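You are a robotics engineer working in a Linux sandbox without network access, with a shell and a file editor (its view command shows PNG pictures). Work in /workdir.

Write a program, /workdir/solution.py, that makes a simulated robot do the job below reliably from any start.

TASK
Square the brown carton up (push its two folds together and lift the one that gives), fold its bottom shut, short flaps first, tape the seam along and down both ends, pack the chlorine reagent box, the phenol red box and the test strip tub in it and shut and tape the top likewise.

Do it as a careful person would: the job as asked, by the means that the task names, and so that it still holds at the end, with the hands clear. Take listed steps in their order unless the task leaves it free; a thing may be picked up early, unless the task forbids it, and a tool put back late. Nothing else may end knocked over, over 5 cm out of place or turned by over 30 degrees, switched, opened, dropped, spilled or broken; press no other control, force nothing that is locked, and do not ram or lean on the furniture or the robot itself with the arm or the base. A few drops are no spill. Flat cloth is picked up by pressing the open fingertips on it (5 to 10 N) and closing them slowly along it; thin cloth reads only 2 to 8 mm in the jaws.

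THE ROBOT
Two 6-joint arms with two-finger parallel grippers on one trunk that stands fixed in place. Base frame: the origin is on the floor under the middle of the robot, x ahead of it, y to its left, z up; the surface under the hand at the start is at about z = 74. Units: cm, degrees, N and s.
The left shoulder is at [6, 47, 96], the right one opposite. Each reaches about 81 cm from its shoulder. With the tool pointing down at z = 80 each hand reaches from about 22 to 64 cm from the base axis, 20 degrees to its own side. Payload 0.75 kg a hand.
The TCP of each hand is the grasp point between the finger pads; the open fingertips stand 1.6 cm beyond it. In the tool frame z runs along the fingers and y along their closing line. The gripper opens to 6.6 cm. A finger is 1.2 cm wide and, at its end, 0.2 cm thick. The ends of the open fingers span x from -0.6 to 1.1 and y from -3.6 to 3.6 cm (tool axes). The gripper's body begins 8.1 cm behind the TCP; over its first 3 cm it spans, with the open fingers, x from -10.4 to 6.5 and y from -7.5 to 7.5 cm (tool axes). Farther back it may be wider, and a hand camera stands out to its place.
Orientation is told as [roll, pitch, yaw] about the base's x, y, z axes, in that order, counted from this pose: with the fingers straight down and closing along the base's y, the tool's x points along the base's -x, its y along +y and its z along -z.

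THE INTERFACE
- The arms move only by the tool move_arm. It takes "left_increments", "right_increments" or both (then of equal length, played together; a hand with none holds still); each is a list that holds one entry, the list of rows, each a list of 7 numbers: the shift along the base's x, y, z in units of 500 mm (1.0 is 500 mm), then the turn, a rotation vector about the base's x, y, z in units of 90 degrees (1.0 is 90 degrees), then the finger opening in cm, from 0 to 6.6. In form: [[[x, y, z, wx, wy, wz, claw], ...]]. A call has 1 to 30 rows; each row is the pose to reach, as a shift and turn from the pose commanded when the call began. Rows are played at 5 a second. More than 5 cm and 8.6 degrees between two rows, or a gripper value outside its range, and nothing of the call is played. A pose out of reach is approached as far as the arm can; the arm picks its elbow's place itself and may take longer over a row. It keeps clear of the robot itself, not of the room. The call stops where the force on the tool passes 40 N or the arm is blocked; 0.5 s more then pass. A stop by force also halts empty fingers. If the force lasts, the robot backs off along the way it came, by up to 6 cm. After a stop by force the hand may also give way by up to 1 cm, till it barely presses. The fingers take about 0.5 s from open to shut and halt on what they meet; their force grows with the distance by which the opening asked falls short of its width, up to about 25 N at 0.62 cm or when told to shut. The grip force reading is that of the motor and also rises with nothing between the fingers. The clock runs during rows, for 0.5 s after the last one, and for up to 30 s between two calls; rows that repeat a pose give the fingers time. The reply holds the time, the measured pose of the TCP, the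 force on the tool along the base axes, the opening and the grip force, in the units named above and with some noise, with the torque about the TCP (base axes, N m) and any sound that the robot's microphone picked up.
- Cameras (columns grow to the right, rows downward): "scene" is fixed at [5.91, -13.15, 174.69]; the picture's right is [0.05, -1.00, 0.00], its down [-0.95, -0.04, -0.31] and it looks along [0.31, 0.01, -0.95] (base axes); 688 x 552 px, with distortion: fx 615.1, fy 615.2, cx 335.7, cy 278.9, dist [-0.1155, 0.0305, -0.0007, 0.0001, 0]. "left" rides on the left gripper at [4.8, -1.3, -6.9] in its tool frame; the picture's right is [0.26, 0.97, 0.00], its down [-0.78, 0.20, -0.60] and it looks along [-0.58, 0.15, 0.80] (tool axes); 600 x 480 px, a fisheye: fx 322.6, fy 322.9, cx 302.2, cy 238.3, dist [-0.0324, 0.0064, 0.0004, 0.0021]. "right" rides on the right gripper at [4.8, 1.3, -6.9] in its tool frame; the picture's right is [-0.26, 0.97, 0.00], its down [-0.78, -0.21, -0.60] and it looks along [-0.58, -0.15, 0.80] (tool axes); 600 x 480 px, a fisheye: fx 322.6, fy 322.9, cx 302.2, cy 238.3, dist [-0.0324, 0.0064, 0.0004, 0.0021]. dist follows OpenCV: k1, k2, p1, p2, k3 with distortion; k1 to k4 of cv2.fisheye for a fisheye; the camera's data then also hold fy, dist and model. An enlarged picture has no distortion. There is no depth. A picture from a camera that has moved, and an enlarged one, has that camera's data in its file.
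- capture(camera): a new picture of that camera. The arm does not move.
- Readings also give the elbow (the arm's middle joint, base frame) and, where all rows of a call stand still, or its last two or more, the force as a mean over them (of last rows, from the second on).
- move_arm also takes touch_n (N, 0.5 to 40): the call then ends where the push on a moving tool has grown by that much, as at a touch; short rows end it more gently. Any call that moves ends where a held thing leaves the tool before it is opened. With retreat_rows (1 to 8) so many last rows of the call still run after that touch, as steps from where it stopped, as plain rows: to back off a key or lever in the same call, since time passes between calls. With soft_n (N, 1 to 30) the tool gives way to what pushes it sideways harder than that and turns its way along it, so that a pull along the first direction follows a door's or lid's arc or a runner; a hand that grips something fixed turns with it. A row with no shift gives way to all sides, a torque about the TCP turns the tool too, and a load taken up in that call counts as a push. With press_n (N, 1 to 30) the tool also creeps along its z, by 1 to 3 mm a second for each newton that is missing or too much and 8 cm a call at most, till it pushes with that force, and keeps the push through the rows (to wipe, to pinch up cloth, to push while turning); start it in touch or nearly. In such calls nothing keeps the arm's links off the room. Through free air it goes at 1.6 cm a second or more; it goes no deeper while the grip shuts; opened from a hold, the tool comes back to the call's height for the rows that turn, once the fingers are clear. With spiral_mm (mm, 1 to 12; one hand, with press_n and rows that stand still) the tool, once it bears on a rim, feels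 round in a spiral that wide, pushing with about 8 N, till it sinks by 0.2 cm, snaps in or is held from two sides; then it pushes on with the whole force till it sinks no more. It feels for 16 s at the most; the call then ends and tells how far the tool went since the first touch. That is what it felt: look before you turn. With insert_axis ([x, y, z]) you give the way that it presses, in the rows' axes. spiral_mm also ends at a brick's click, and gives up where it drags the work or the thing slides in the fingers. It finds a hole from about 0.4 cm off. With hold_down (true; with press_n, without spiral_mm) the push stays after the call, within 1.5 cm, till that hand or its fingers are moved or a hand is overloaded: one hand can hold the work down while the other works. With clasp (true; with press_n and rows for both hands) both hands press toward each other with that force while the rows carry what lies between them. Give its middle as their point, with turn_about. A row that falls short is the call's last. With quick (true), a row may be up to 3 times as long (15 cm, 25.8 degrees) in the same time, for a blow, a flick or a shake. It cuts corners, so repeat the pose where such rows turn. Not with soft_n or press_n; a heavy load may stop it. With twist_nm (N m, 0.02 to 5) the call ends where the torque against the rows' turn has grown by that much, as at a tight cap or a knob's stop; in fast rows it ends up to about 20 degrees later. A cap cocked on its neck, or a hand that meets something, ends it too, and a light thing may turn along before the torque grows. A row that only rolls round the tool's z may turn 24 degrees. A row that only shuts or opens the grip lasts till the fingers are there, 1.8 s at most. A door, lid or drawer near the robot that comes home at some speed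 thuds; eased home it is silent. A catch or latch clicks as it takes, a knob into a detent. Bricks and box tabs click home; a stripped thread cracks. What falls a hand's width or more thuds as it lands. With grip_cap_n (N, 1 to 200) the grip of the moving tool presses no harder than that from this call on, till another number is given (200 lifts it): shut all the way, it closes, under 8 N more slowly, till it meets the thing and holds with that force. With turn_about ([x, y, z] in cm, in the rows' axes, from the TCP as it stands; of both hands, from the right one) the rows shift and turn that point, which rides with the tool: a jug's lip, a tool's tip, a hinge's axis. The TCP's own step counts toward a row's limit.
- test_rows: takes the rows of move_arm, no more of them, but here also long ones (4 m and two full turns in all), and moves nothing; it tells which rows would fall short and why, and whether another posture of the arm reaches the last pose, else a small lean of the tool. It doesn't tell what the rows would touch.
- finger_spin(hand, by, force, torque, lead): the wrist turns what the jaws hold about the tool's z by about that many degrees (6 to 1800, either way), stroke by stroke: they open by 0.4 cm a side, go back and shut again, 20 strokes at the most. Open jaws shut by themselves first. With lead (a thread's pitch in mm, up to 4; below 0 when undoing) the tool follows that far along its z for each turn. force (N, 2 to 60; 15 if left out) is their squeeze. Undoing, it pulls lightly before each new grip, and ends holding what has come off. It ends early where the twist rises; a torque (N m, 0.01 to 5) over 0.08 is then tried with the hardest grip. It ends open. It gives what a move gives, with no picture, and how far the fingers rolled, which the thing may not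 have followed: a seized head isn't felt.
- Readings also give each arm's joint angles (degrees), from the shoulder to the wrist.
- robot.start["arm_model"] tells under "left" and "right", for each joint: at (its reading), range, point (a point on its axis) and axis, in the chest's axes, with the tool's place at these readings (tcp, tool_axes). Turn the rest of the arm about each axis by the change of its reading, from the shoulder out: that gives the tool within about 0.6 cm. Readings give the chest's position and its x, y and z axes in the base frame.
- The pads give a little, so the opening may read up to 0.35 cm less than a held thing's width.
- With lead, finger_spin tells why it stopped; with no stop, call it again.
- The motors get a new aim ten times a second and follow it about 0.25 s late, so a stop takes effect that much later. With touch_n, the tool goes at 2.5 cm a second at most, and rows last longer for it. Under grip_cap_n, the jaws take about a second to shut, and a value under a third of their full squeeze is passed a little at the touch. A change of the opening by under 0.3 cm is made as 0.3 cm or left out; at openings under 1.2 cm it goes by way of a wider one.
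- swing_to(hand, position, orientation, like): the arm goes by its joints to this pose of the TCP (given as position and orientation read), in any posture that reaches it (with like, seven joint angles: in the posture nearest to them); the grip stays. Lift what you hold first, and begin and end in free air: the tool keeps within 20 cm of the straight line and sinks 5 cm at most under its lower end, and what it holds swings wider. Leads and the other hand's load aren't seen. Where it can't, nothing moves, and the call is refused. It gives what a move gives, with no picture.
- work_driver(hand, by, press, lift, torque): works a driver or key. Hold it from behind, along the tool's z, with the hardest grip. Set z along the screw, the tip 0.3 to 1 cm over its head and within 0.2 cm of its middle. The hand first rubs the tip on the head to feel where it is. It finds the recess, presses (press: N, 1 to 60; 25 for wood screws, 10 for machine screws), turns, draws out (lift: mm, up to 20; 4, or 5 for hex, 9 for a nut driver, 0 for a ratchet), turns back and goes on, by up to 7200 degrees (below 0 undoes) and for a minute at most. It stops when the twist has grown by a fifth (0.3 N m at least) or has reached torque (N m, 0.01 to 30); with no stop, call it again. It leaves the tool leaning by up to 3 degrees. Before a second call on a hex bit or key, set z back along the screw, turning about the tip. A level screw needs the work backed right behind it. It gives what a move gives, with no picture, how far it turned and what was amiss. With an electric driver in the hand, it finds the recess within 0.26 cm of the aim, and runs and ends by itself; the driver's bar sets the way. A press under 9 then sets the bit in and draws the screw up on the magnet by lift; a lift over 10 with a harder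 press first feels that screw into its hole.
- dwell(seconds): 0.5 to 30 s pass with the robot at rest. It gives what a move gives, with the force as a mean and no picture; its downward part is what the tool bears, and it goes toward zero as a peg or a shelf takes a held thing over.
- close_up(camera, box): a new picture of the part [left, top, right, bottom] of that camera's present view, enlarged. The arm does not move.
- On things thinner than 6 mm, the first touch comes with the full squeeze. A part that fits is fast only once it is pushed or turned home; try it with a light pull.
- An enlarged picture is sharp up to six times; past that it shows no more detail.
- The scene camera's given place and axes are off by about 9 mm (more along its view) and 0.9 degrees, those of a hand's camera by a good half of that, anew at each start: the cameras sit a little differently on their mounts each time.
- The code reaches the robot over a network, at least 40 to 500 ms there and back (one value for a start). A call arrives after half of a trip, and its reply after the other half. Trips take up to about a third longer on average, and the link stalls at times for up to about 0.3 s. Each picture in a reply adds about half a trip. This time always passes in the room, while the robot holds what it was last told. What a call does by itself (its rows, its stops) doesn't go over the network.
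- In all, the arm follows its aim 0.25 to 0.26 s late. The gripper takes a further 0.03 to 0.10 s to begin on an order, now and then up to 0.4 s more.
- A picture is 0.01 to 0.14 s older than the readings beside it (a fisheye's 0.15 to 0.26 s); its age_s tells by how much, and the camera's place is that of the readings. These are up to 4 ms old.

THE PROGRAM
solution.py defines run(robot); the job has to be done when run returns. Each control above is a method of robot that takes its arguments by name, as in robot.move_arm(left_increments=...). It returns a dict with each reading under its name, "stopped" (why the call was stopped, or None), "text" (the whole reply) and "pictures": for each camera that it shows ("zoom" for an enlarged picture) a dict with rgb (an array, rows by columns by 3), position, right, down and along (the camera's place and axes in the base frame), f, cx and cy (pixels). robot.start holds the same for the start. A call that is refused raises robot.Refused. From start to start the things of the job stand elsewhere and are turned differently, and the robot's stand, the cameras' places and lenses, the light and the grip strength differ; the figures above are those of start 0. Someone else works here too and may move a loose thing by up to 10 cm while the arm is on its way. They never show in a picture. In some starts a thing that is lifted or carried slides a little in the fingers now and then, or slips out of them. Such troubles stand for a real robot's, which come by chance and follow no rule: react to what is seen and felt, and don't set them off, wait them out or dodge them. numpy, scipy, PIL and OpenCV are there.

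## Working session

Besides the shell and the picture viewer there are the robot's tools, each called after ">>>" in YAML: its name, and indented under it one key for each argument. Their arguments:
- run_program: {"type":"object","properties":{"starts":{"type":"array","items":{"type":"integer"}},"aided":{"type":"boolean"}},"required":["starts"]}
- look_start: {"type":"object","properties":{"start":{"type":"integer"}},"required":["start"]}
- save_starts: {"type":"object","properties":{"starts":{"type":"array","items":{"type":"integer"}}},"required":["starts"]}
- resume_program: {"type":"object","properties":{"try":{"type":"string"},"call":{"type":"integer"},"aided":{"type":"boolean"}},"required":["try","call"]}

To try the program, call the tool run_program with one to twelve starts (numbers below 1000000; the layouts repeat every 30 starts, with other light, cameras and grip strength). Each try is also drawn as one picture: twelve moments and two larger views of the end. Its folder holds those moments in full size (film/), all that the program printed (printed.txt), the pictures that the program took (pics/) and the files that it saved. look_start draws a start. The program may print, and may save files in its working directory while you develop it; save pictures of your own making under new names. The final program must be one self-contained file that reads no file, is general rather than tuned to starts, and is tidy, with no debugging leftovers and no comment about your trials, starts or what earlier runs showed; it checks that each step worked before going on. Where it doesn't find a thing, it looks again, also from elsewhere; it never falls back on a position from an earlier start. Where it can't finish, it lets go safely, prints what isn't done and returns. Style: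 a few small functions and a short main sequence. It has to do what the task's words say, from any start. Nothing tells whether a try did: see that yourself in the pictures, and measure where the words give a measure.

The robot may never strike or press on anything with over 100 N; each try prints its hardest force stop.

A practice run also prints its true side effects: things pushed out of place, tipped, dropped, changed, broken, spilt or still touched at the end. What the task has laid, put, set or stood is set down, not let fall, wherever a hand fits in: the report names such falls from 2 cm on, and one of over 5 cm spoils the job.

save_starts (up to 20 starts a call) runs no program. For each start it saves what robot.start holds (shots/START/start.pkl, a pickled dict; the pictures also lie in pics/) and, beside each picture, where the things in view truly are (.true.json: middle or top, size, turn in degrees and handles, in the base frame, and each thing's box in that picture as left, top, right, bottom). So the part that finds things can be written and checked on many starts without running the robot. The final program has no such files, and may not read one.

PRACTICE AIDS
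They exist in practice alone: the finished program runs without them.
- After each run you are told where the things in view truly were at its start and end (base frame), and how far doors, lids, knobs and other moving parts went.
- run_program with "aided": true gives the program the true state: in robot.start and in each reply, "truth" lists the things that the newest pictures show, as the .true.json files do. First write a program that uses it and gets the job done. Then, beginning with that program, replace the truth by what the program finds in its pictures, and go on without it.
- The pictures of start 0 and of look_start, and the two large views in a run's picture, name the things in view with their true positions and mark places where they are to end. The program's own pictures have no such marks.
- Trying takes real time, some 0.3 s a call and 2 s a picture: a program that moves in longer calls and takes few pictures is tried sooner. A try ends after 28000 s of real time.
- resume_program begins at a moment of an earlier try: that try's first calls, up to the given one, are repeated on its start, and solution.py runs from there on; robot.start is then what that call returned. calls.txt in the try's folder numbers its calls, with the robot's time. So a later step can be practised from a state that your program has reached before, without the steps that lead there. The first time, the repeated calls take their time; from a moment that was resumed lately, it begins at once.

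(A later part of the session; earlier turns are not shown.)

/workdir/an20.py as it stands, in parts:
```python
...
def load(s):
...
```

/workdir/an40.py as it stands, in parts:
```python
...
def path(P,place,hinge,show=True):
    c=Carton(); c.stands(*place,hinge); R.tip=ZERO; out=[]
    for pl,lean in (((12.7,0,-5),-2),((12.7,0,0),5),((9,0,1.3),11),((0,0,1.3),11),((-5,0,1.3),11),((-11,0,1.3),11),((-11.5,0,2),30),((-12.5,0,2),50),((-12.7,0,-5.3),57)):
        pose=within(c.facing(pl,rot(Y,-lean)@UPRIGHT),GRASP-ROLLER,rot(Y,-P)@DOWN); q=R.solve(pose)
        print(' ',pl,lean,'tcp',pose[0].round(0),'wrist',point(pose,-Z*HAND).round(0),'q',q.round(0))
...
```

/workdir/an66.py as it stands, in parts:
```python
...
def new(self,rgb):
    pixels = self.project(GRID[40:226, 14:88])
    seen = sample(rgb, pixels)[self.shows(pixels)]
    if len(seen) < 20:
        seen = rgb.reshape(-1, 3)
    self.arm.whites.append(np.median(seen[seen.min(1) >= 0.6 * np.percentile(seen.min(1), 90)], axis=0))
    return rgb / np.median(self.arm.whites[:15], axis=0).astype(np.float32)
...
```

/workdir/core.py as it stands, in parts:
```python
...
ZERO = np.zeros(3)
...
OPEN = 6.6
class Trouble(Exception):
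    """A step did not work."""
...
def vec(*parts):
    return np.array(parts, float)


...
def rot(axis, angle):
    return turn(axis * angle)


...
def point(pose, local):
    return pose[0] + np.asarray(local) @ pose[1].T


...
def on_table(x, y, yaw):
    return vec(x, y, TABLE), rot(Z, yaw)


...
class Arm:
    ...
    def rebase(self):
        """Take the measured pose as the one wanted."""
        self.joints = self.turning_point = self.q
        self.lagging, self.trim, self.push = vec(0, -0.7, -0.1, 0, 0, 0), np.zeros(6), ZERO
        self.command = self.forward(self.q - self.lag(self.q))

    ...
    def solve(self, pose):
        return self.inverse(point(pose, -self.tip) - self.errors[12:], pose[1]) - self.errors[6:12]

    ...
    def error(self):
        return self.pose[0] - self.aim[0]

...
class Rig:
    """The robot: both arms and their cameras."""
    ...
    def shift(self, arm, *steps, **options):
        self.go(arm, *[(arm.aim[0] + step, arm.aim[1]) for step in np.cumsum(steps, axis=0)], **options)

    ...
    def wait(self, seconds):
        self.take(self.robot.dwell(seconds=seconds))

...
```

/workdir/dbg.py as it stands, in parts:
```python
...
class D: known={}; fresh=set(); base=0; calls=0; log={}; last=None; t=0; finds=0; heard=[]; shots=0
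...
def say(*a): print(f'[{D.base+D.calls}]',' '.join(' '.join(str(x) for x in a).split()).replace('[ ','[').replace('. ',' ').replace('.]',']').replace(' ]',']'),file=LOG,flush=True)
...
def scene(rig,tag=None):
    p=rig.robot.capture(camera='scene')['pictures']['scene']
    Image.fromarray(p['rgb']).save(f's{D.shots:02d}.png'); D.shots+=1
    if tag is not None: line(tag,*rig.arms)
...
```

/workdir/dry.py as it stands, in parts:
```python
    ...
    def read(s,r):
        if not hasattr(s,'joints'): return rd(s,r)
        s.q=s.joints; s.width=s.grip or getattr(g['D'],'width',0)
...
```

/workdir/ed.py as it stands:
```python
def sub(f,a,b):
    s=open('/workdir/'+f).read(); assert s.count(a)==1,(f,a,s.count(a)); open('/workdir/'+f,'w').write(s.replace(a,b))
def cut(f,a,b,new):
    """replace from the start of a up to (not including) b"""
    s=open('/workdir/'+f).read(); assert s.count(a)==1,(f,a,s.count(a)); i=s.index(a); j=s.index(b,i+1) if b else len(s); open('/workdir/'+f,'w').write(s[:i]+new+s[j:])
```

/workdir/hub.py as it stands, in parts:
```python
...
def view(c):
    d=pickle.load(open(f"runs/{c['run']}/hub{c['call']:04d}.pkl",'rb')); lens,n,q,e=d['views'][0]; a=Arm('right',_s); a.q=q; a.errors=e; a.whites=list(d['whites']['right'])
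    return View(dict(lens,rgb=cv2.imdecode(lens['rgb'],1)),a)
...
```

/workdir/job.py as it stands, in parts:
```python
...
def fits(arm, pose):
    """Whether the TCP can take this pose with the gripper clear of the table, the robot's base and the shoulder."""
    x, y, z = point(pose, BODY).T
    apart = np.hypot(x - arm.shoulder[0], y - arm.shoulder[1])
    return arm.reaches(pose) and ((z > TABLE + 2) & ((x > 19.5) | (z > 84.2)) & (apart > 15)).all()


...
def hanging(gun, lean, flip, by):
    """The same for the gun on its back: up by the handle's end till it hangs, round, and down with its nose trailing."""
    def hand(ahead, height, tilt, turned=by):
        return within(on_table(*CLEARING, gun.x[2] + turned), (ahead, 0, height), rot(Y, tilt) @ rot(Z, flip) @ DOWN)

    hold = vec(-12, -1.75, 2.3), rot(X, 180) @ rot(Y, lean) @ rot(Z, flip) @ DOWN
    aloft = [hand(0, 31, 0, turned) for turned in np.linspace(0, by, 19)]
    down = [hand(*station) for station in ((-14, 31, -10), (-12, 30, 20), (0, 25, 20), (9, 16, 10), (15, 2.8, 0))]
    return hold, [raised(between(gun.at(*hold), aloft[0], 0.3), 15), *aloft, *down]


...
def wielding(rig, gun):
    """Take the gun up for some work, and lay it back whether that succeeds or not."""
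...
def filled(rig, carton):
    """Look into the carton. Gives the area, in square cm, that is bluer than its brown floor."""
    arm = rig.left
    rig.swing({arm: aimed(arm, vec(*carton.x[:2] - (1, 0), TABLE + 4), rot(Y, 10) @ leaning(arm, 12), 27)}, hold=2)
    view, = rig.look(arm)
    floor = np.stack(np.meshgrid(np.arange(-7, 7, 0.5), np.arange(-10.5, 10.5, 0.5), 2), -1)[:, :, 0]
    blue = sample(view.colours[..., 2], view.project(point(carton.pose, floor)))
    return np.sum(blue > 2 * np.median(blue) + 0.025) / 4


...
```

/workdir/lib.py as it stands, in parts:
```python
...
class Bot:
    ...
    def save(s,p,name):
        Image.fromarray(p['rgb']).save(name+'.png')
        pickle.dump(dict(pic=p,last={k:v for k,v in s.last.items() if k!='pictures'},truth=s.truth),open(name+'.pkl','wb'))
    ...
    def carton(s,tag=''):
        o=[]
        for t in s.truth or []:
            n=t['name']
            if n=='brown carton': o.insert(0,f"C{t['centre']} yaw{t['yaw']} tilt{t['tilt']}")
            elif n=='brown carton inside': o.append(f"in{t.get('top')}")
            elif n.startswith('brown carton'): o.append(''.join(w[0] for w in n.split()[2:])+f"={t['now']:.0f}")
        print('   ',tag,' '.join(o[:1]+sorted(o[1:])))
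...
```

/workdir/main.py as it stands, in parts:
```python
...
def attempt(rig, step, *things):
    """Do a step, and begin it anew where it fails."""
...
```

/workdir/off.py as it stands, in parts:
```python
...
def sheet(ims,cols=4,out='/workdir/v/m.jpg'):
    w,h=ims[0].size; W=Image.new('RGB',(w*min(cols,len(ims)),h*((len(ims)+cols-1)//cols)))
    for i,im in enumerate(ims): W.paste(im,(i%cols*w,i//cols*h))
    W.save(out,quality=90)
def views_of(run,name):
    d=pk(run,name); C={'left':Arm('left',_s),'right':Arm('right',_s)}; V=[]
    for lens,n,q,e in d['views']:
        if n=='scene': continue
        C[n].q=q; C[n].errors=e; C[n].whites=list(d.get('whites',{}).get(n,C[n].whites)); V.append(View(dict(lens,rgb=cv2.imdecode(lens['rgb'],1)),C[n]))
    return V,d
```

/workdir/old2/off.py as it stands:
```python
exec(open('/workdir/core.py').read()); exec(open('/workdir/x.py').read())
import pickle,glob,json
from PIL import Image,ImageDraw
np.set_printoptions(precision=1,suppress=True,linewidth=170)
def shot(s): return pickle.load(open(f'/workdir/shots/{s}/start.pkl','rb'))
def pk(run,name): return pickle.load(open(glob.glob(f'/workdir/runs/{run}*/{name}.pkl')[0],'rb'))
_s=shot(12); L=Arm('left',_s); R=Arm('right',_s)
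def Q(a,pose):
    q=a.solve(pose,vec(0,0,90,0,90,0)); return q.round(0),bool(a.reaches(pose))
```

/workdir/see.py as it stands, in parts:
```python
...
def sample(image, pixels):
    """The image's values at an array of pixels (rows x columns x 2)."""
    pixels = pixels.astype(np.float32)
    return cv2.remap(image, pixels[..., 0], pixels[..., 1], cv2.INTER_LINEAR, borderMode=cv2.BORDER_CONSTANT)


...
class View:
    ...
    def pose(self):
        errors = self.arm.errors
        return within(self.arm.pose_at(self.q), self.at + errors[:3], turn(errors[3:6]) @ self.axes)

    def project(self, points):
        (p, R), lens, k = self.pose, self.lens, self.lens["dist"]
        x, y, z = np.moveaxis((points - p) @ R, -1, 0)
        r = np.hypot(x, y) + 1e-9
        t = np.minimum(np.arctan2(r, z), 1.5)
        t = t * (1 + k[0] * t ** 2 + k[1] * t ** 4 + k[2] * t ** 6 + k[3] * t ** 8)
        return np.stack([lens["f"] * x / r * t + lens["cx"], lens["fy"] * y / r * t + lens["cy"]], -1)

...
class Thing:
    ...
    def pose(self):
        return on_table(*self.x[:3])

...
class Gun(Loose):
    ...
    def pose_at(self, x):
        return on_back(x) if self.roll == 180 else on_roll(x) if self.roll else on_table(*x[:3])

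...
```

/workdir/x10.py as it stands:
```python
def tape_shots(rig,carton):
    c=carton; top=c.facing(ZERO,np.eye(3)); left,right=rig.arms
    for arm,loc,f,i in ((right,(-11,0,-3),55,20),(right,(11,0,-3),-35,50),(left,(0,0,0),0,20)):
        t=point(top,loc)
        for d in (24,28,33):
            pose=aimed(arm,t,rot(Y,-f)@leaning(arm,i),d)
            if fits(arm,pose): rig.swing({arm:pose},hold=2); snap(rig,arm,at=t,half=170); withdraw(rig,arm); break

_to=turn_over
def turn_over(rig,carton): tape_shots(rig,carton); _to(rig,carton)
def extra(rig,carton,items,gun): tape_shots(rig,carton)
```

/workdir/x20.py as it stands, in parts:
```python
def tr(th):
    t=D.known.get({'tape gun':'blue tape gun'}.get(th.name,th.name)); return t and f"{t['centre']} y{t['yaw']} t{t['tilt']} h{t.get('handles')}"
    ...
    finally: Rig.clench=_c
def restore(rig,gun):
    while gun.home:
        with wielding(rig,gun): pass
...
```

```bash
cd /workdir && cat > an85.py <<'E'
from off import *
import off,os
floor = np.stack(np.meshgrid(np.arange(-7, 7, 0.5), np.arange(-10.5, 10.5, 0.5), 2), -1)[:, :, 0]
runs=sorted({os.path.dirname(f) for f in glob.glob('runs/13[3-7]_*/fill*.pkl')}); ims=[]
for r in runs:
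    o=''; p=''
    for f in sorted(glob.glob(r+'/fill*.pkl')):
        d=pickle.load(open(f,'rb')); off.pk=lambda a,b:d; (v,),_=off.views_of('','')
        c=sample(v.colours,v.project(point(on_table(*d['x'][:3]),floor))); m=np.median(c.reshape(-1,3),axis=0)
        b=c[...,2]>2*m[2]+0.025; rr=c[...,0]>1.5*m[0]+0.025
        o+=f' {b.sum()//4:3d}/{(rr&~b).sum()//4:<3d}'
    print(r[5:],o,m)
    ims.append(Image.fromarray(np.clip(c/m.max()*110,0,255).astype(np.uint8)).resize((140,210),Image.NEAREST))
sheet(ims,12)
E
time python3 an85.py
```

```text
133_start48    9/0    66/0    65/0    87/4    88/4   112/8   [0.2  0.14 0.02]
133_start49    1/0    57/0    57/0    83/1    79/1   104/6   [0.27 0.19 0.04]
133_start50    0/0    55/0    55/0    83/4    84/5   106/9   [0.3  0.23 0.1 ]
133_start52    3/0    56/0    57/0    92/1    93/1   115/2   [0.28 0.21 0.05]
133_start53    1/0    53/0    54/0    95/2    95/2   115/3   [0.27 0.21 0.04]
133_start54    1/0    52/0    55/0    93/3    92/4   109/6   [0.21 0.15 0.02]
133_start55    1/0    53/3    55/1    83/6    82/6   108/10  [0.27 0.2  0.03]
133_start56    0/0    51/0    55/0    90/2    90/3   112/2   [0.28 0.22 0.08]
133_start57    0/0     0/0    55/0    55/0    82/1    84/1   105/7   [0.3  0.22 0.07]
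133_start59    3/0    59/1    60/1    83/7    84/8   106/17  [0.21 0.15 0.02]
137_start100    4/0    61/0    60/0    84/1    86/1   108/5   [0.27 0.2  0.04]
137_start106    5/0    58/2    60/0    76/13   76/12  101/21  [0.2  0.13 0.02]
137_start112    0/0    50/0    54/0    90/4    84/2   105/4   [0.36 0.28 0.14]
137_start122    3/0    56/2    59/0    80/15   78/14  106/18  [0.23 0.16 0.02]
137_start125    1/0    50/5    53/3    77/10   78/10  103/14  [0.26 0.18 0.03]
137_start126    5/2    53/9    58/6    52/7    73/15   72/16   99/28  [0.15 0.1  0.02]
137_start129    3/0    59/0    57/0    85/8    84/8   103/12  [0.24 0.18 0.03]
137_start133    2/0    56/0    56/0    84/1    85/0   106/6   [0.25 0.19 0.04]
137_start137    5/0    61/3    64/1    84/4    82/5   105/11  [0.19 0.12 0.02]
137_start139    0/0    54/0    54/0    75/1    75/1   101/5   [0.28 0.21 0.09]
137_start154    0/0    52/0    56/0    81/2    80/2    99/3   [0.34 0.27 0.11]
137_start51    0/0    49/2    48/0    78/1    79/1    99/4   [0.36 0.28 0.13]
real	0m3.980s
user	0m4.014s
sys	0m0.141s
```

View /workdir/v/m.jpg

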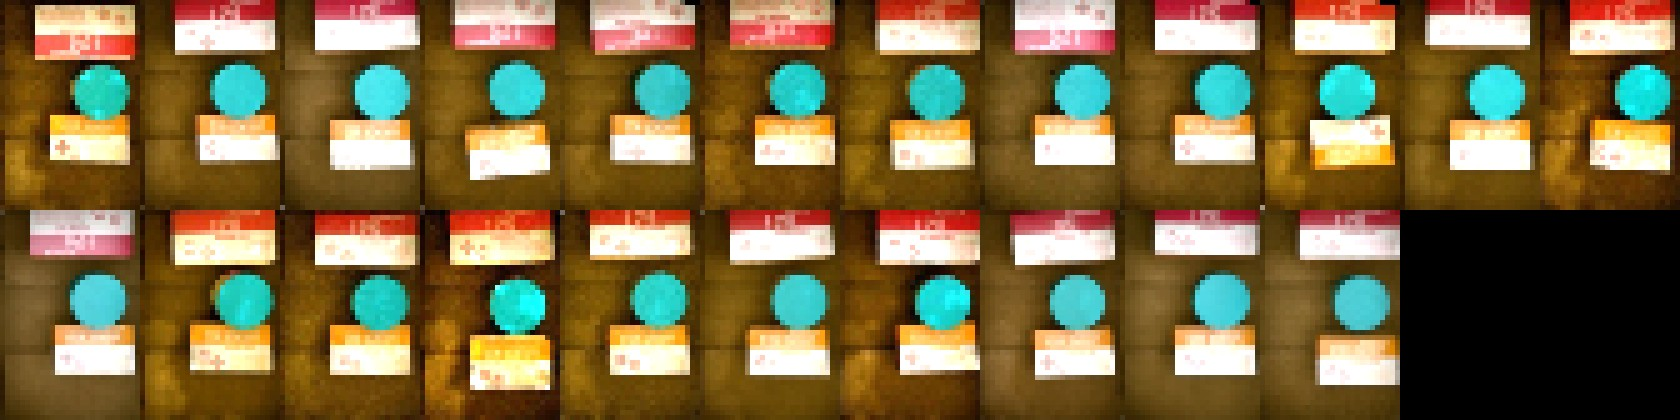

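```bash
cd /workdir && cat > an86.py <<'E'
from off import *
import off,os
floor = np.stack(np.meshgrid(np.arange(-7, 7, 0.5), np.arange(-10.5, 10.5, 0.5), 2), -1)[:, :, 0]
runs=sorted({os.path.dirname(f) for f in glob.glob('runs/13[3-7]_*/fill*.pkl')})
for r in runs:
    o=''
    for f in sorted(glob.glob(r+'/fill*.pkl')):
        d=pickle.load(open(f,'rb')); off.pk=lambda a,b:d; (v,),_=off.views_of('','')
        c=sample(v.colours,v.project(point(on_table(*d['x'][:3]),floor))); m=np.median(c,axis=(0,1))
        b=(c>vec(1.8,2,2)*m+0.025).any(-1); o+=f' {b.sum()//4:3d}'
    org=(c[...,0]>1.5*m[0])&(c[...,2]<0.45*c[...,0])&(c[...,1]>0.45*c[...,0]); org[:21]=0
    print(r[5:],o,'orange red ratio',np.percentile(c[org][:,0]/m[0],[25,50,75]) if org.any() else '')
E
python3 an86.py
```

```text
133_start48    9  66  65  90  90 117 orange red ratio [1.82 2.43 2.64]
133_start49    1  57  57  84  80 106 orange red ratio [2.24 2.33 2.47]
133_start50    0  55  55  86  86 108 orange red ratio [2.21 2.31 2.58]
133_start52    3  56  57  92  93 116 orange red ratio [2.19 2.6  2.74]
133_start53    1  53  54  97  97 117 orange red ratio [2.01 2.26 2.42]
133_start54    1  52  55  95  95 113 orange red ratio [2.19 2.43 2.55]
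133_start55    1  54  55  85  84 110 orange red ratio [2.24 2.36 2.5 ]
133_start56    0  51  55  92  93 114 orange red ratio [2.12 2.26 2.52]
133_start57    0   0  55  55  83  86 107 orange red ratio [2.14 2.29 2.53]
133_start59    3  59  61  85  86 117 orange red ratio [1.73 2.7  2.88]
137_start100    4  61  60  85  87 110 orange red ratio [2.42 2.55 2.65]
137_start106    5  59  60  81  80 116 orange red ratio [1.68 2.53 2.74]
137_start112    0  50  54  93  85 107 orange red ratio [2.14 2.19 2.3 ]
137_start122    3  57  59  83  82 119 orange red ratio [2.14 2.35 2.46]
137_start125    1  52  54  81  82 109 orange red ratio [2.23 2.43 2.56]
137_start126    5  56  61  56  79  80 115 orange red ratio [1.63 2.48 2.84]
137_start129    3  59  57  87  87 108 orange red ratio [2.18 2.5  2.58]
137_start133    2  56  56  85  86 107 orange red ratio [2.33 2.45 2.52]
137_start137    5  63  65  86  84 108 orange red ratio [1.86 2.39 2.59]
137_start139    0  54  54  76  77 102 orange red ratio [2.15 2.46 2.51]
137_start154    0  52  56  83  81 100 orange red ratio [1.65 2.06 2.38]
137_start51    0  49  48  79  80 100 orange red ratio [1.67 1.92 2.04]
```

```bash
cd /workdir && python3 - <<'E'
from ed import *
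sub('job.py','that is bluer than its brown floor','that is far brighter than its brown floor')
sub('job.py','''    blue = sample(view.colours[..., 2], view.project(point(carton.pose, floor)))
    return np.sum(blue > 2 * np.median(blue) + 0.025) / 4''','''    colours = sample(view.colours, view.project(point(carton.pose, floor)))
    return np.sum((colours > np.median(colours, axis=(0, 1)) * (1.7, 2, 2) + 0.025).any(-1)) / 4''')
E
cat > x21.py <<'E'

def once(rig,gun):
    with wielding(rig,gun): pass
_go=Rig.go
def go(rig,arm,*route,**k):
    if traceback.extract_stack()[-2].name=='right_gun' and len(route)>10:
        cuts=[1,2,len(route)-5,len(route)-4,len(route)-3,len(route)-2,len(route)-1,len(route)]; a=0
        for b in cuts:
            _go(rig,arm,*route[a:b],**dict(k,hold=0)); a=b; scene(rig); say('  way',b,arm.pose[0].round(1),arm.error.round(1),arm.width,tr(D.things[4]),D.heard[:]); D.heard.clear()
    else: _go(rig,arm,*route,**k)
Rig.go=go
def extra(rig,carton,items,gun):
    if 'dry' in __import__('os').getcwd(): return
    rig.wait(0.5)
    for arm in rig.arms: arm.rebase(); arm.grip=OPEN; arm.held=None
    gun.fallen=True; gun.home=None; gun.x[:3]=42,-55,0
    attempt(rig,once,gun); scene(rig); say('== restored',tr(gun))
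E
python3 mk.py -R 3 140_start1,140_start29,140_start22,140_start20 -l 2 -c 140 x20.py x21.py; for s in 1 20 22 29; do grep -E 'DROP' runs/140_start$s/log.txt | tail -1 | cut -c1-100; done; head -3 runs/140_start20/calls.txt
```

```text
resume 140_start1 call 166
resume 140_start29 call 165
resume 140_start22 call 172
resume 140_start20 call 140
20 dry ['[140] == 3 square the carton up t=0']
 
[346] == DROP 3 [52.2, -64.6, 76.7] y162.0 t176 h[[60.5, -69.2, 76.1]]
[235] == DROP 1 [58.4, -42.6, 76.7] y-83.0 t176 h[[58.9, -33.2, 76.1]]
[205] == DROP 2 [47.1, -46.4, 76.7] y155.0 t176 h[[54.8, -51.9, 76.1]]
[261] == DROP 0 [22.0, -47.7, 76.7] y83.0 t176 h[[19.2, -56.8, 76.1]]
1 4.3 s move_arm
2 6.2 s move_arm
3 6.6 s capture
```

>>> resume_program:
  try: "140_start22"
  call: 205
  aided: true

```text
start 22: the program ran to its end; ended at 550 s after 73 calls; force stops 0; side effects: none; picture: runs/141_start22/film.png
truly, at the start (base frame, cm): brown carton middle [34.9, -16.2, 74.2], turned -93.0 degrees; chlorine reagent box middle [36.4, 9.6, 75.7], turned 50.0 degrees; brown carton inside top [30.4, -15.9, 81.8], turned -93.0 degrees; phenol red box middle [34.6, 22.3, 75.5], turned -176.0 degrees; test strip tub middle [56.2, 2.7, 76.2], turned -149.0 degrees; brown carton back top flap middle [43.0, -31.6, 75.1], turned to 0.0 degrees (shut 90.0, open 0.0); brown carton back wall middle [34.1, -31.1, 75.1], turned to 178.0 degrees (shut 90.0, open 0.0); brown carton front top flap middle [43.7, -16.6, 74.2], turned to 0.0 degrees (shut 90.0, open 0.0); brown carton back bottom flap middle [25.2, -30.7, 75.1], turned to 0.0 degrees (shut 90.0, open 0.0); brown carton left top flap middle [43.5, -13.1, 74.8], turned to 0.0 degrees (shut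 90.0, open 0.0); brown carton left wall middle [35.0, -12.7, 74.8], turned to 2.0 degrees (shut 90.0, open 0.0); brown carton front bottom flap middle [26.0, -15.7, 74.2], turned to 0.0 degrees (shut 90.0, open 0.0); leaflet middle [68.5, -24.4, 87.3], turned -90.0 degrees; brown carton left bottom flap middle [26.5, -12.2, 74.8], turned to 0.0 degrees (shut 90.0, open 0.0); blue tape gun middle [41.8, -60.2, 76.9], turned -10.0 degrees
truly, at the end (base frame, cm): brown carton middle [45.2, -0.8, 74.2], turned -89.0 degrees; chlorine reagent box middle [57.1, 25.7, 75.7], turned -1.0 degrees; brown carton inside top [40.7, -0.9, 81.8], turned -89.0 degrees; phenol red box middle [27.8, 15.8, 75.5], turned 0.0 degrees; test strip tub middle [28.4, 25.4, 76.2], turned -151.0 degrees; blue tape gun middle [48.0, -51.6, 76.9], turned -120.0 degrees; leaflet middle [68.5, -24.4, 87.3], turned -90.0 degrees; brown carton right top flap middle [53.9, -19.3, 74.4], turned to -0.0 degrees (shut 90.0, open 0.0); brown carton right bottom flap middle [36.9, -19.4, 74.4], turned to -0.0 degrees (shut 90.0, open 0.0); brown carton back wall middle [45.3, -15.8, 75.1], turned to 178.0 degrees (shut 90.0, open 0.0); brown carton back top flap middle [54.2, -15.7, 75.1], turned to 0.0 degrees (shut 90.0, open 0.0); brown carton back bottom flap middle [36.5, -15.9, 75.1], turned to 0.0 degrees (shut 90.0, open 0.0); brown carton left bottom flap middle [36.7, 2.6, 74.8], turned to 0.0 degrees (shut 90.0, open 0.0); brown carton left wall middle [45.2, 2.7, 74.8], turned to 2.0 degrees (shut 90.0, open 0.0)
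truly, parts that move: brown carton back top flap turns from 90 (shut) to 0 (open) degrees: 0 at the start, 0 to 0 on the way, 0 at the end; brown carton back wall turns from 90 (shut) to 0 (open) degrees: 178 at the start, 178 to 178 on the way, 178 at the end; brown carton front top flap turns from 90 (shut) to 0 (open) degrees: 0 at the start, 0 to 0 on the way, 0 at the end; brown carton back bottom flap turns from 90 (shut) to 0 (open) degrees: 0 at the start, 0 to 0 on the way, 0 at the end; brown carton left top flap turns from 90 (shut) to 0 (open) degrees: 0 at the start, 0 to 0 on the way, 0 at the end; brown carton left wall turns from 90 (shut) to 0 (open) degrees: 2 at the start, 2 to 2.1 on the way, 2 at the end; brown carton front bottom flap turns from 90 (shut) to 0 (open) degrees: 0 at the start, 0 to 0 on the way, 0 at the end; brown carton left bottom flap turns from 90 (shut) to 0 (open) degrees: 0 at the start, 0 to 0 on the way, 0 at the end
```

```bash
cd /workdir; cut -c1-200 runs/141_start22/log.txt | tail -40; python3 - <<'E'
from PIL import Image; import glob
fs=sorted(glob.glob('/workdir/runs/141_start22/s*.png')); fs=[f for f in fs if f[-6:-4].isdigit()]
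ims=[Image.open(f).crop((330,60,688,420)).resize((400,400)) for f in fs]
W=Image.new('RGB',(1600,400*((len(ims)+3)//4)))
for i,im in enumerate(ims): W.paste(im,(i%4*400,i//4*400))
W.save('/workdir/v/m.jpg',quality=88)
E
```

```text
[0] cwd /workdir/runs/141_start22 ['stopped', 'text', 'clock', 'left_position', 'left_orientation', 'left_force'] taken
[172] == 3 square the carton up t=356
[175] find tape g r [47 -46.2 155.1 20] err [-0.1 0.2 0.1] s0.74 moved 10.2
[175] made 1 [53.7 -47.6 241 20]0.22 [59.3 -40.8 48.4 -3.7]0.27 [47 -46.2 155.1 20]0.74 T [47.1, -46.4, 76.7] y155.0 t176 h[[54.8, -51.9, 76.1]]
[181] find tape g rrr [47 -46.2 154.3 20] err [-0.1 0.2 -0.7] s0.71 moved 0.1
[181] made 3 [46.9 -46 132.6 20]0.25 [41.5 -23.6 520.4 17.9]0.12 [47 -46.2 154.3 20]0.71 T [47.1, -46.4, 76.7] y155.0 t176 h[[54.8, -51.9, 76.1]]
[183] find tape g r [46.6 -46.2 154.6 20] err [-0.5 0.2 -0.4] s0.87 moved 0.4
[189] clench [55.9 -52.6 76.5] [-0.6 0.2 -0.1] 2.17 [47.1, -46.4, 76.7] y155.0 t176 h[[54.8, -52.0, 76.1]]
[191] way 1 [52.9 -53.2 99.9] [-0.1 0 -0.2] 2.17 [48.9, -49.4, 88.4] y155.0 t118 h[[52.2, -52.8, 96.7]] []
[193] way 2 [43.9 -53.8 105.2] [-0.1 0.2 0.2] 2.17 [40.9, -50.4, 93.2] y155.0 t113 h[[43.4, -53.5, 101.8]] []
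[196] way 20 [43.6 -53.8 104.9] [-0.4 0.2 -0.1] 2.17 [47.8, -50.5, 92.8] y67.0 t111 h[[44.9, -52.8, 101.6]] []
[198] way 21 [36.7 -66.2 105.4] [-0.3 -0.1 0.4] 2.17 [41.5, -62.2, 93.6] y64.0 t115 h[[38.3, -64.9, 102.1]] []
[200] way 22 [37.7 -64.1 104.2] [-0.3 0.3 0.2] 2.17 [39.3, -65.6, 91.1] y-144.0 t86 h[[38.4, -64.3, 100.5]] []
[202] way 23 [44.2 -53.3 100.7] [0.2 0.7 1.7] 2.26 [43.5, -57.8, 88.4] y-131.0 t67 h[[44.4, -54.1, 97.1]] []
[204] way 24 [48.1 -46.1 90.4] [-0.4 0.1 0.4] 2.17 [44.9, -56.0, 83.1] y-122.0 t27 h[[47.8, -48.0, 87.5]] []
[206] way 25 [51.5 -41.4 78.1] [-0 -0.4 1.3] 2.17 [47.6, -52.6, 77.3] y-121.0 t6 h[[50.9, -43.8, 76.3]] []
[208] clench [51.4 -40.9 77.4] [-0.1 0.1 0.6] 6.58 [47.8, -52.4, 76.9] y-120.0 t0 h[[51.0, -43.4, 76.9]]
[213] find tape g r [47.4 -51.8 240.1 20] err [-0.4 0.6 0.1] s0.87 moved 7.1
[213] made 1 [47.4 -51.8 240.1 20]0.87 [48.1 -23.9 491.5 18.6]0.25 [48.2 -51.7 257.6 20]0.23 T [47.8, -52.4, 76.9] y-120.0 t0 h[[51.0, -43.4, 76.9]]
[219] find tape g rrr [47.4 -51.9 240.1 20] err [-0.4 0.5 0.1] s0.91 moved 0.1
[219] made 3 [47.4 -51.9 240.1 20]0.91 [42.2 -24 535.8 24.3]0.14 [48.1 -51.7 258.4 20]0.21 T [47.8, -52.4, 76.9] y-120.0 t0 h[[51.0, -43.4, 76.9]]
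[221] find tape g r [47.5 -51.8 240.6 20] err [-0.3 0.6 0.6] s0.86 moved 0.1
[245] == restored [48.0, -51.6, 76.9] y-120.0 t0 h[[51.1, -42.6, 76.9]]
```

View /workdir/v/m.jpg

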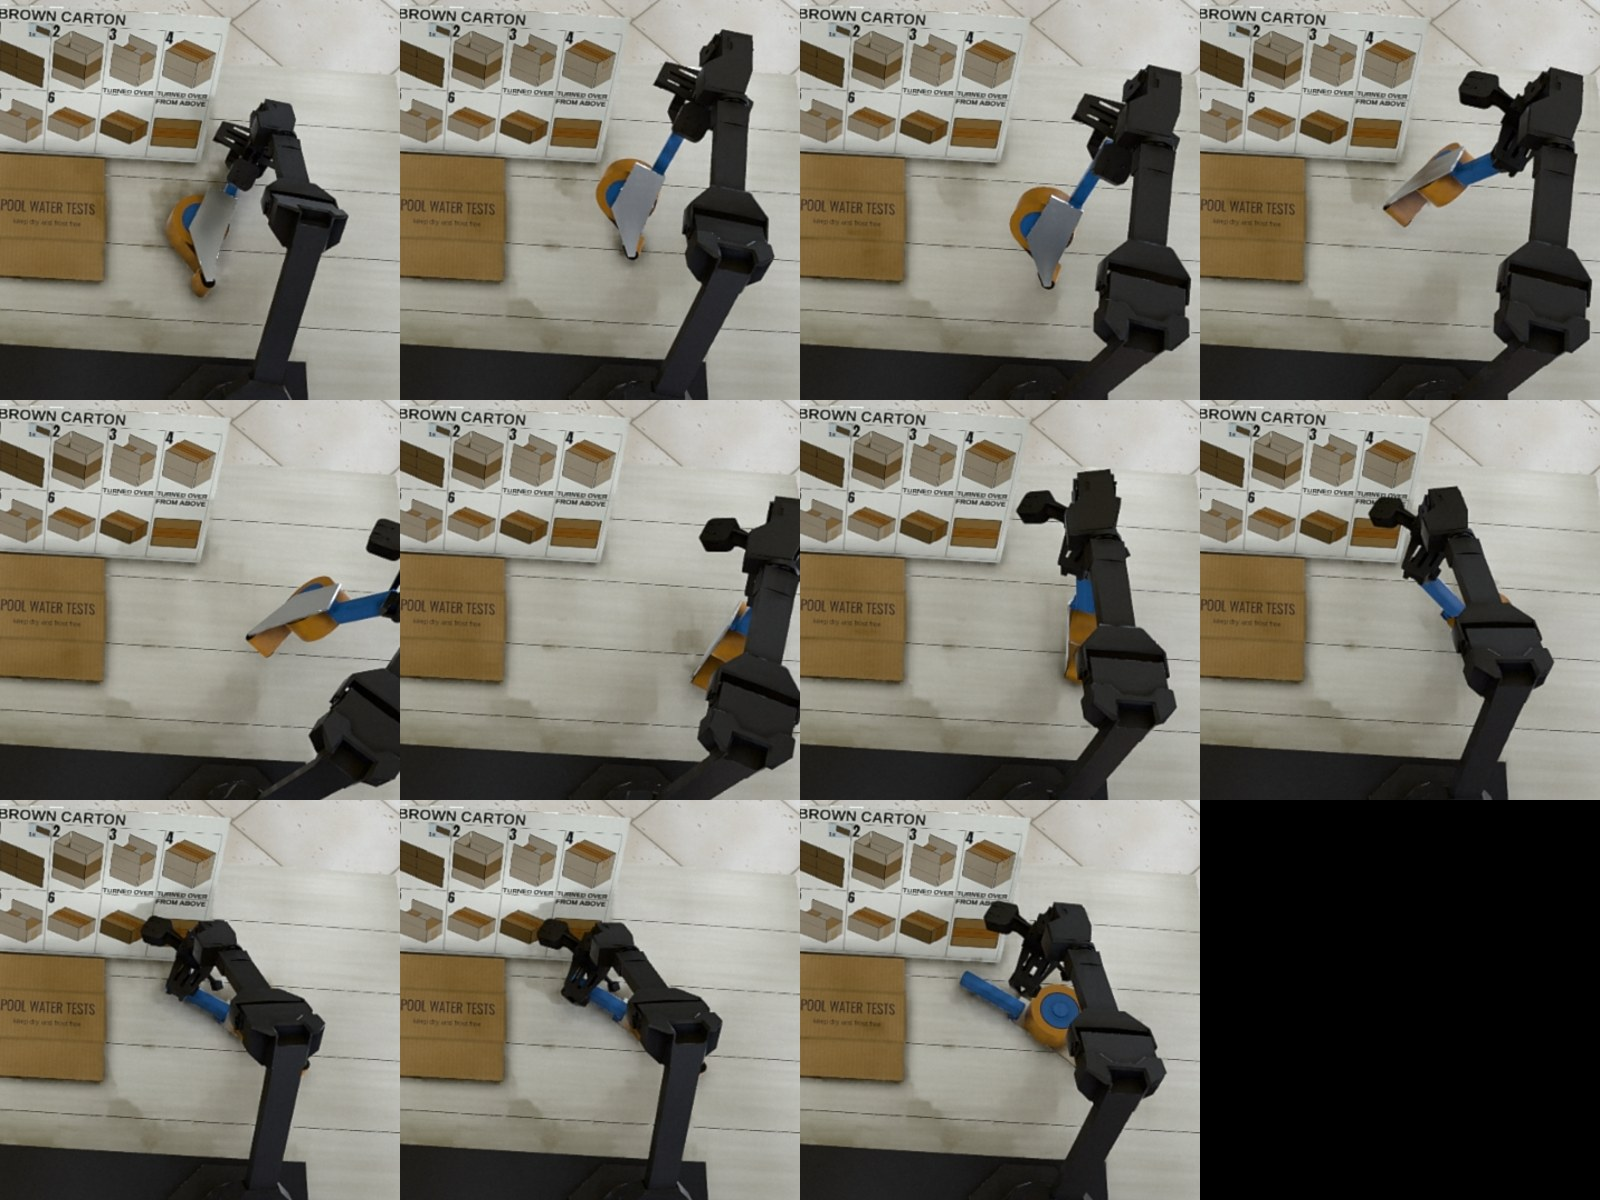

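```bash
cd /workdir && python3 - <<'E'
from ed import *
sub('job.py','((-14, 31, -10), (-12, 30, 20), (0, 25, 20), (9, 16, 10), (15, 2.8, 0))','((-12, 31, -10), (-8, 30, 32), (1, 25, 32), (10, 16, 20), (15, 4.2, 0))')
E
python3 an84.py | awk '{printf "%s; ", $0}' | tr -s ' ' | sed 's/True/T/g; s/False/F/g'; echo
cat > x22.py <<'E'

DRY='dry' in __import__('os').getcwd()
RNG=np.random.default_rng(0 if DRY else int(__import__('os').getcwd().split('start')[-1]))
D.plan=set() if DRY else {n for n in ('chlo','phen','test') if RNG.random()<0.67}|{'gun%d'%RNG.integers(0,6)}; D.gun=0
def drop(rig,arm):
    th=arm.held; g=arm.grip; arm.held=None; arm.grip=OPEN
    with suppress(Trouble): rig.go(arm,hold=5)
    th.fallen=True; arm.load=ZERO; rig.wait(2); scene(rig); say('== DROP',th.name,arm.pose[0].round(0),tr(th))
    for a in rig.arms: a.rebase()
    raise Trouble('induced slip')
_li=lower_in
def lower_in(rig,carton,item,stations):
    if item.name[:4] in D.plan:
        D.plan.discard(item.name[:4]); arm=rig.left; p,R=arm.aim; rig.shift(arm,Z*8)
        for _ in range(50):
            pose=p+Z*RNG.uniform(8,17),rot(Z,RNG.uniform(-20,20))@rot(X,RNG.choice([-1,1])*RNG.uniform(15,60))@R
            if fits(arm,pose): rig.go(arm,pose); break
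        drop(rig,arm)
    _li(rig,carton,item,stations)
_sw=Rig.swing
def sw(rig,goals,*a,**k):
    f=traceback.extract_stack()[-2].name; arm=rig.right
    if f in('bring_gun','return_gun') and arm.held:
        D.gun+=1
        if f'gun{D.gun-1}' in D.plan:
            q=arm.joints; b=arm.solve(goals[arm]); _sw(rig,{arm:arm.pose_at(q+(b-q)*RNG.uniform(.2,.9),arm.tip)},speed=2.5); drop(rig,arm)
    _sw(rig,goals,*a,**k)
Rig.swing=sw
E
python3 - <<'E'
s=open('/workdir/x20.py').read(); open('/workdir/x23.py','w').write(s[:s.index('def restore')])
E
python3 mk.py -c 2000 x23.py x22.py x10.py; (for k in 0 1 2; do python3 dry.py $(seq $((k*10)) $((k*10+9))) > /tmp/dry$k.txt 2>&1 & done; wait); cat /tmp/dry[012].txt | grep -v CLEAR | grep -v '^$' | cut -c1-150 | grep -v "== end" | head; cat /tmp/dry[012].txt | grep -c "== end"
```

```text
[ 52.2 -64.6 162. ] (15, -102, 180, T, T); [ 58.4 -42.6 -83. ] (0, 83, 0, T, T); [ 47.1 -46.4 155. ] (0, -95, 0, T, T); [ 22. -47.7 83. ] (0, -23, 0, F, T); [ 45.1 -57.9 -165.2] (0, -135, 180, T, T); [ 26.5 -41.6 148.6] (0, -89, 0, T, T); [ 44.2 -44.1 15.7] (0, 14, 0, T, T); [ 54.1 -41.5 -179. ] (15, -121, 180, T, T); [ 51.7 -65. 82.7] (0, -23, 0, T, T); [ 31.3 -40.1 14.9] (15, -15, 0, F, T); [ 35. -53.3 -169.8] (0, -130, 180, T, T); [ 29.7 -45.9 53. ] (0, 7, 0, F, T); [ 44.5 -54.5 179. ] (0, -119, 180, T, T); [ 55.4 -45.4 54.2] (0, 6, 0, T, T); [ 46.7 -54.3 -131.4] (0, 131, 0, T, T); [ 47.6 -50.2 -68.3] (0, 68, 0, T, T); [ 40.6 -39.3 156.3] (0, -96, 0, T, T); [ 36.7 -48.9 -64.1] (0, 64, 0, T, T); [ 43.8 -55.9 -39. ] (0, 39, 0, T, T); [ 52.7 -59.2 44.3] (0, -14, 0, T, T); [ 28.5 -41. 103.4] (-15, -43, 180, T, T); [ 33.2 -39.7 -158.9] (0, -141, 180, T, T); [ 36.1 -61.5 -17.9] (15, 18, 0, T, T); [ 49.9 -59.1 -161.3] (0, -139, 180, T, T); [ 38.1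 -60. -147.3] (0, 147, 0, T, T); [ 43.4 -57. 61.9] (0, -2, 0, T, T); [ 32. -37.7 -48.6] (0, 49, 0, T, T); [ 29.2 -47.1 153.8] (0, -94, 0, T, T); [ 39.2 -37.4 -0. ] (15, 0, 0, T, T); [ 38.8 -47.4 178.2] (0, -118, 180, T, T); 
12
 dry
 ['[441] == end t=0']
 [146] CLEAR left ['sw', 'swing', 'play'] [45.2 20.9 85] 78.4 38.9 56.1
 [146] CLEAR right ['sw', 'swing', 'play'] [43.6 -23 85] 78.4 36.6 53.8
 [257] CLEAR left ['sw', 'swing', 'play'] [39.7 11.2 86.8] 77.2 33.6 49.7
 [257] CLEAR right ['sw', 'swing', 'play'] [33.3 -25.2 86.8] 77.2 23.3 39.4
 
0
 dry
1
 dry
2
 dry
3
 dry
4
 dry
30
```

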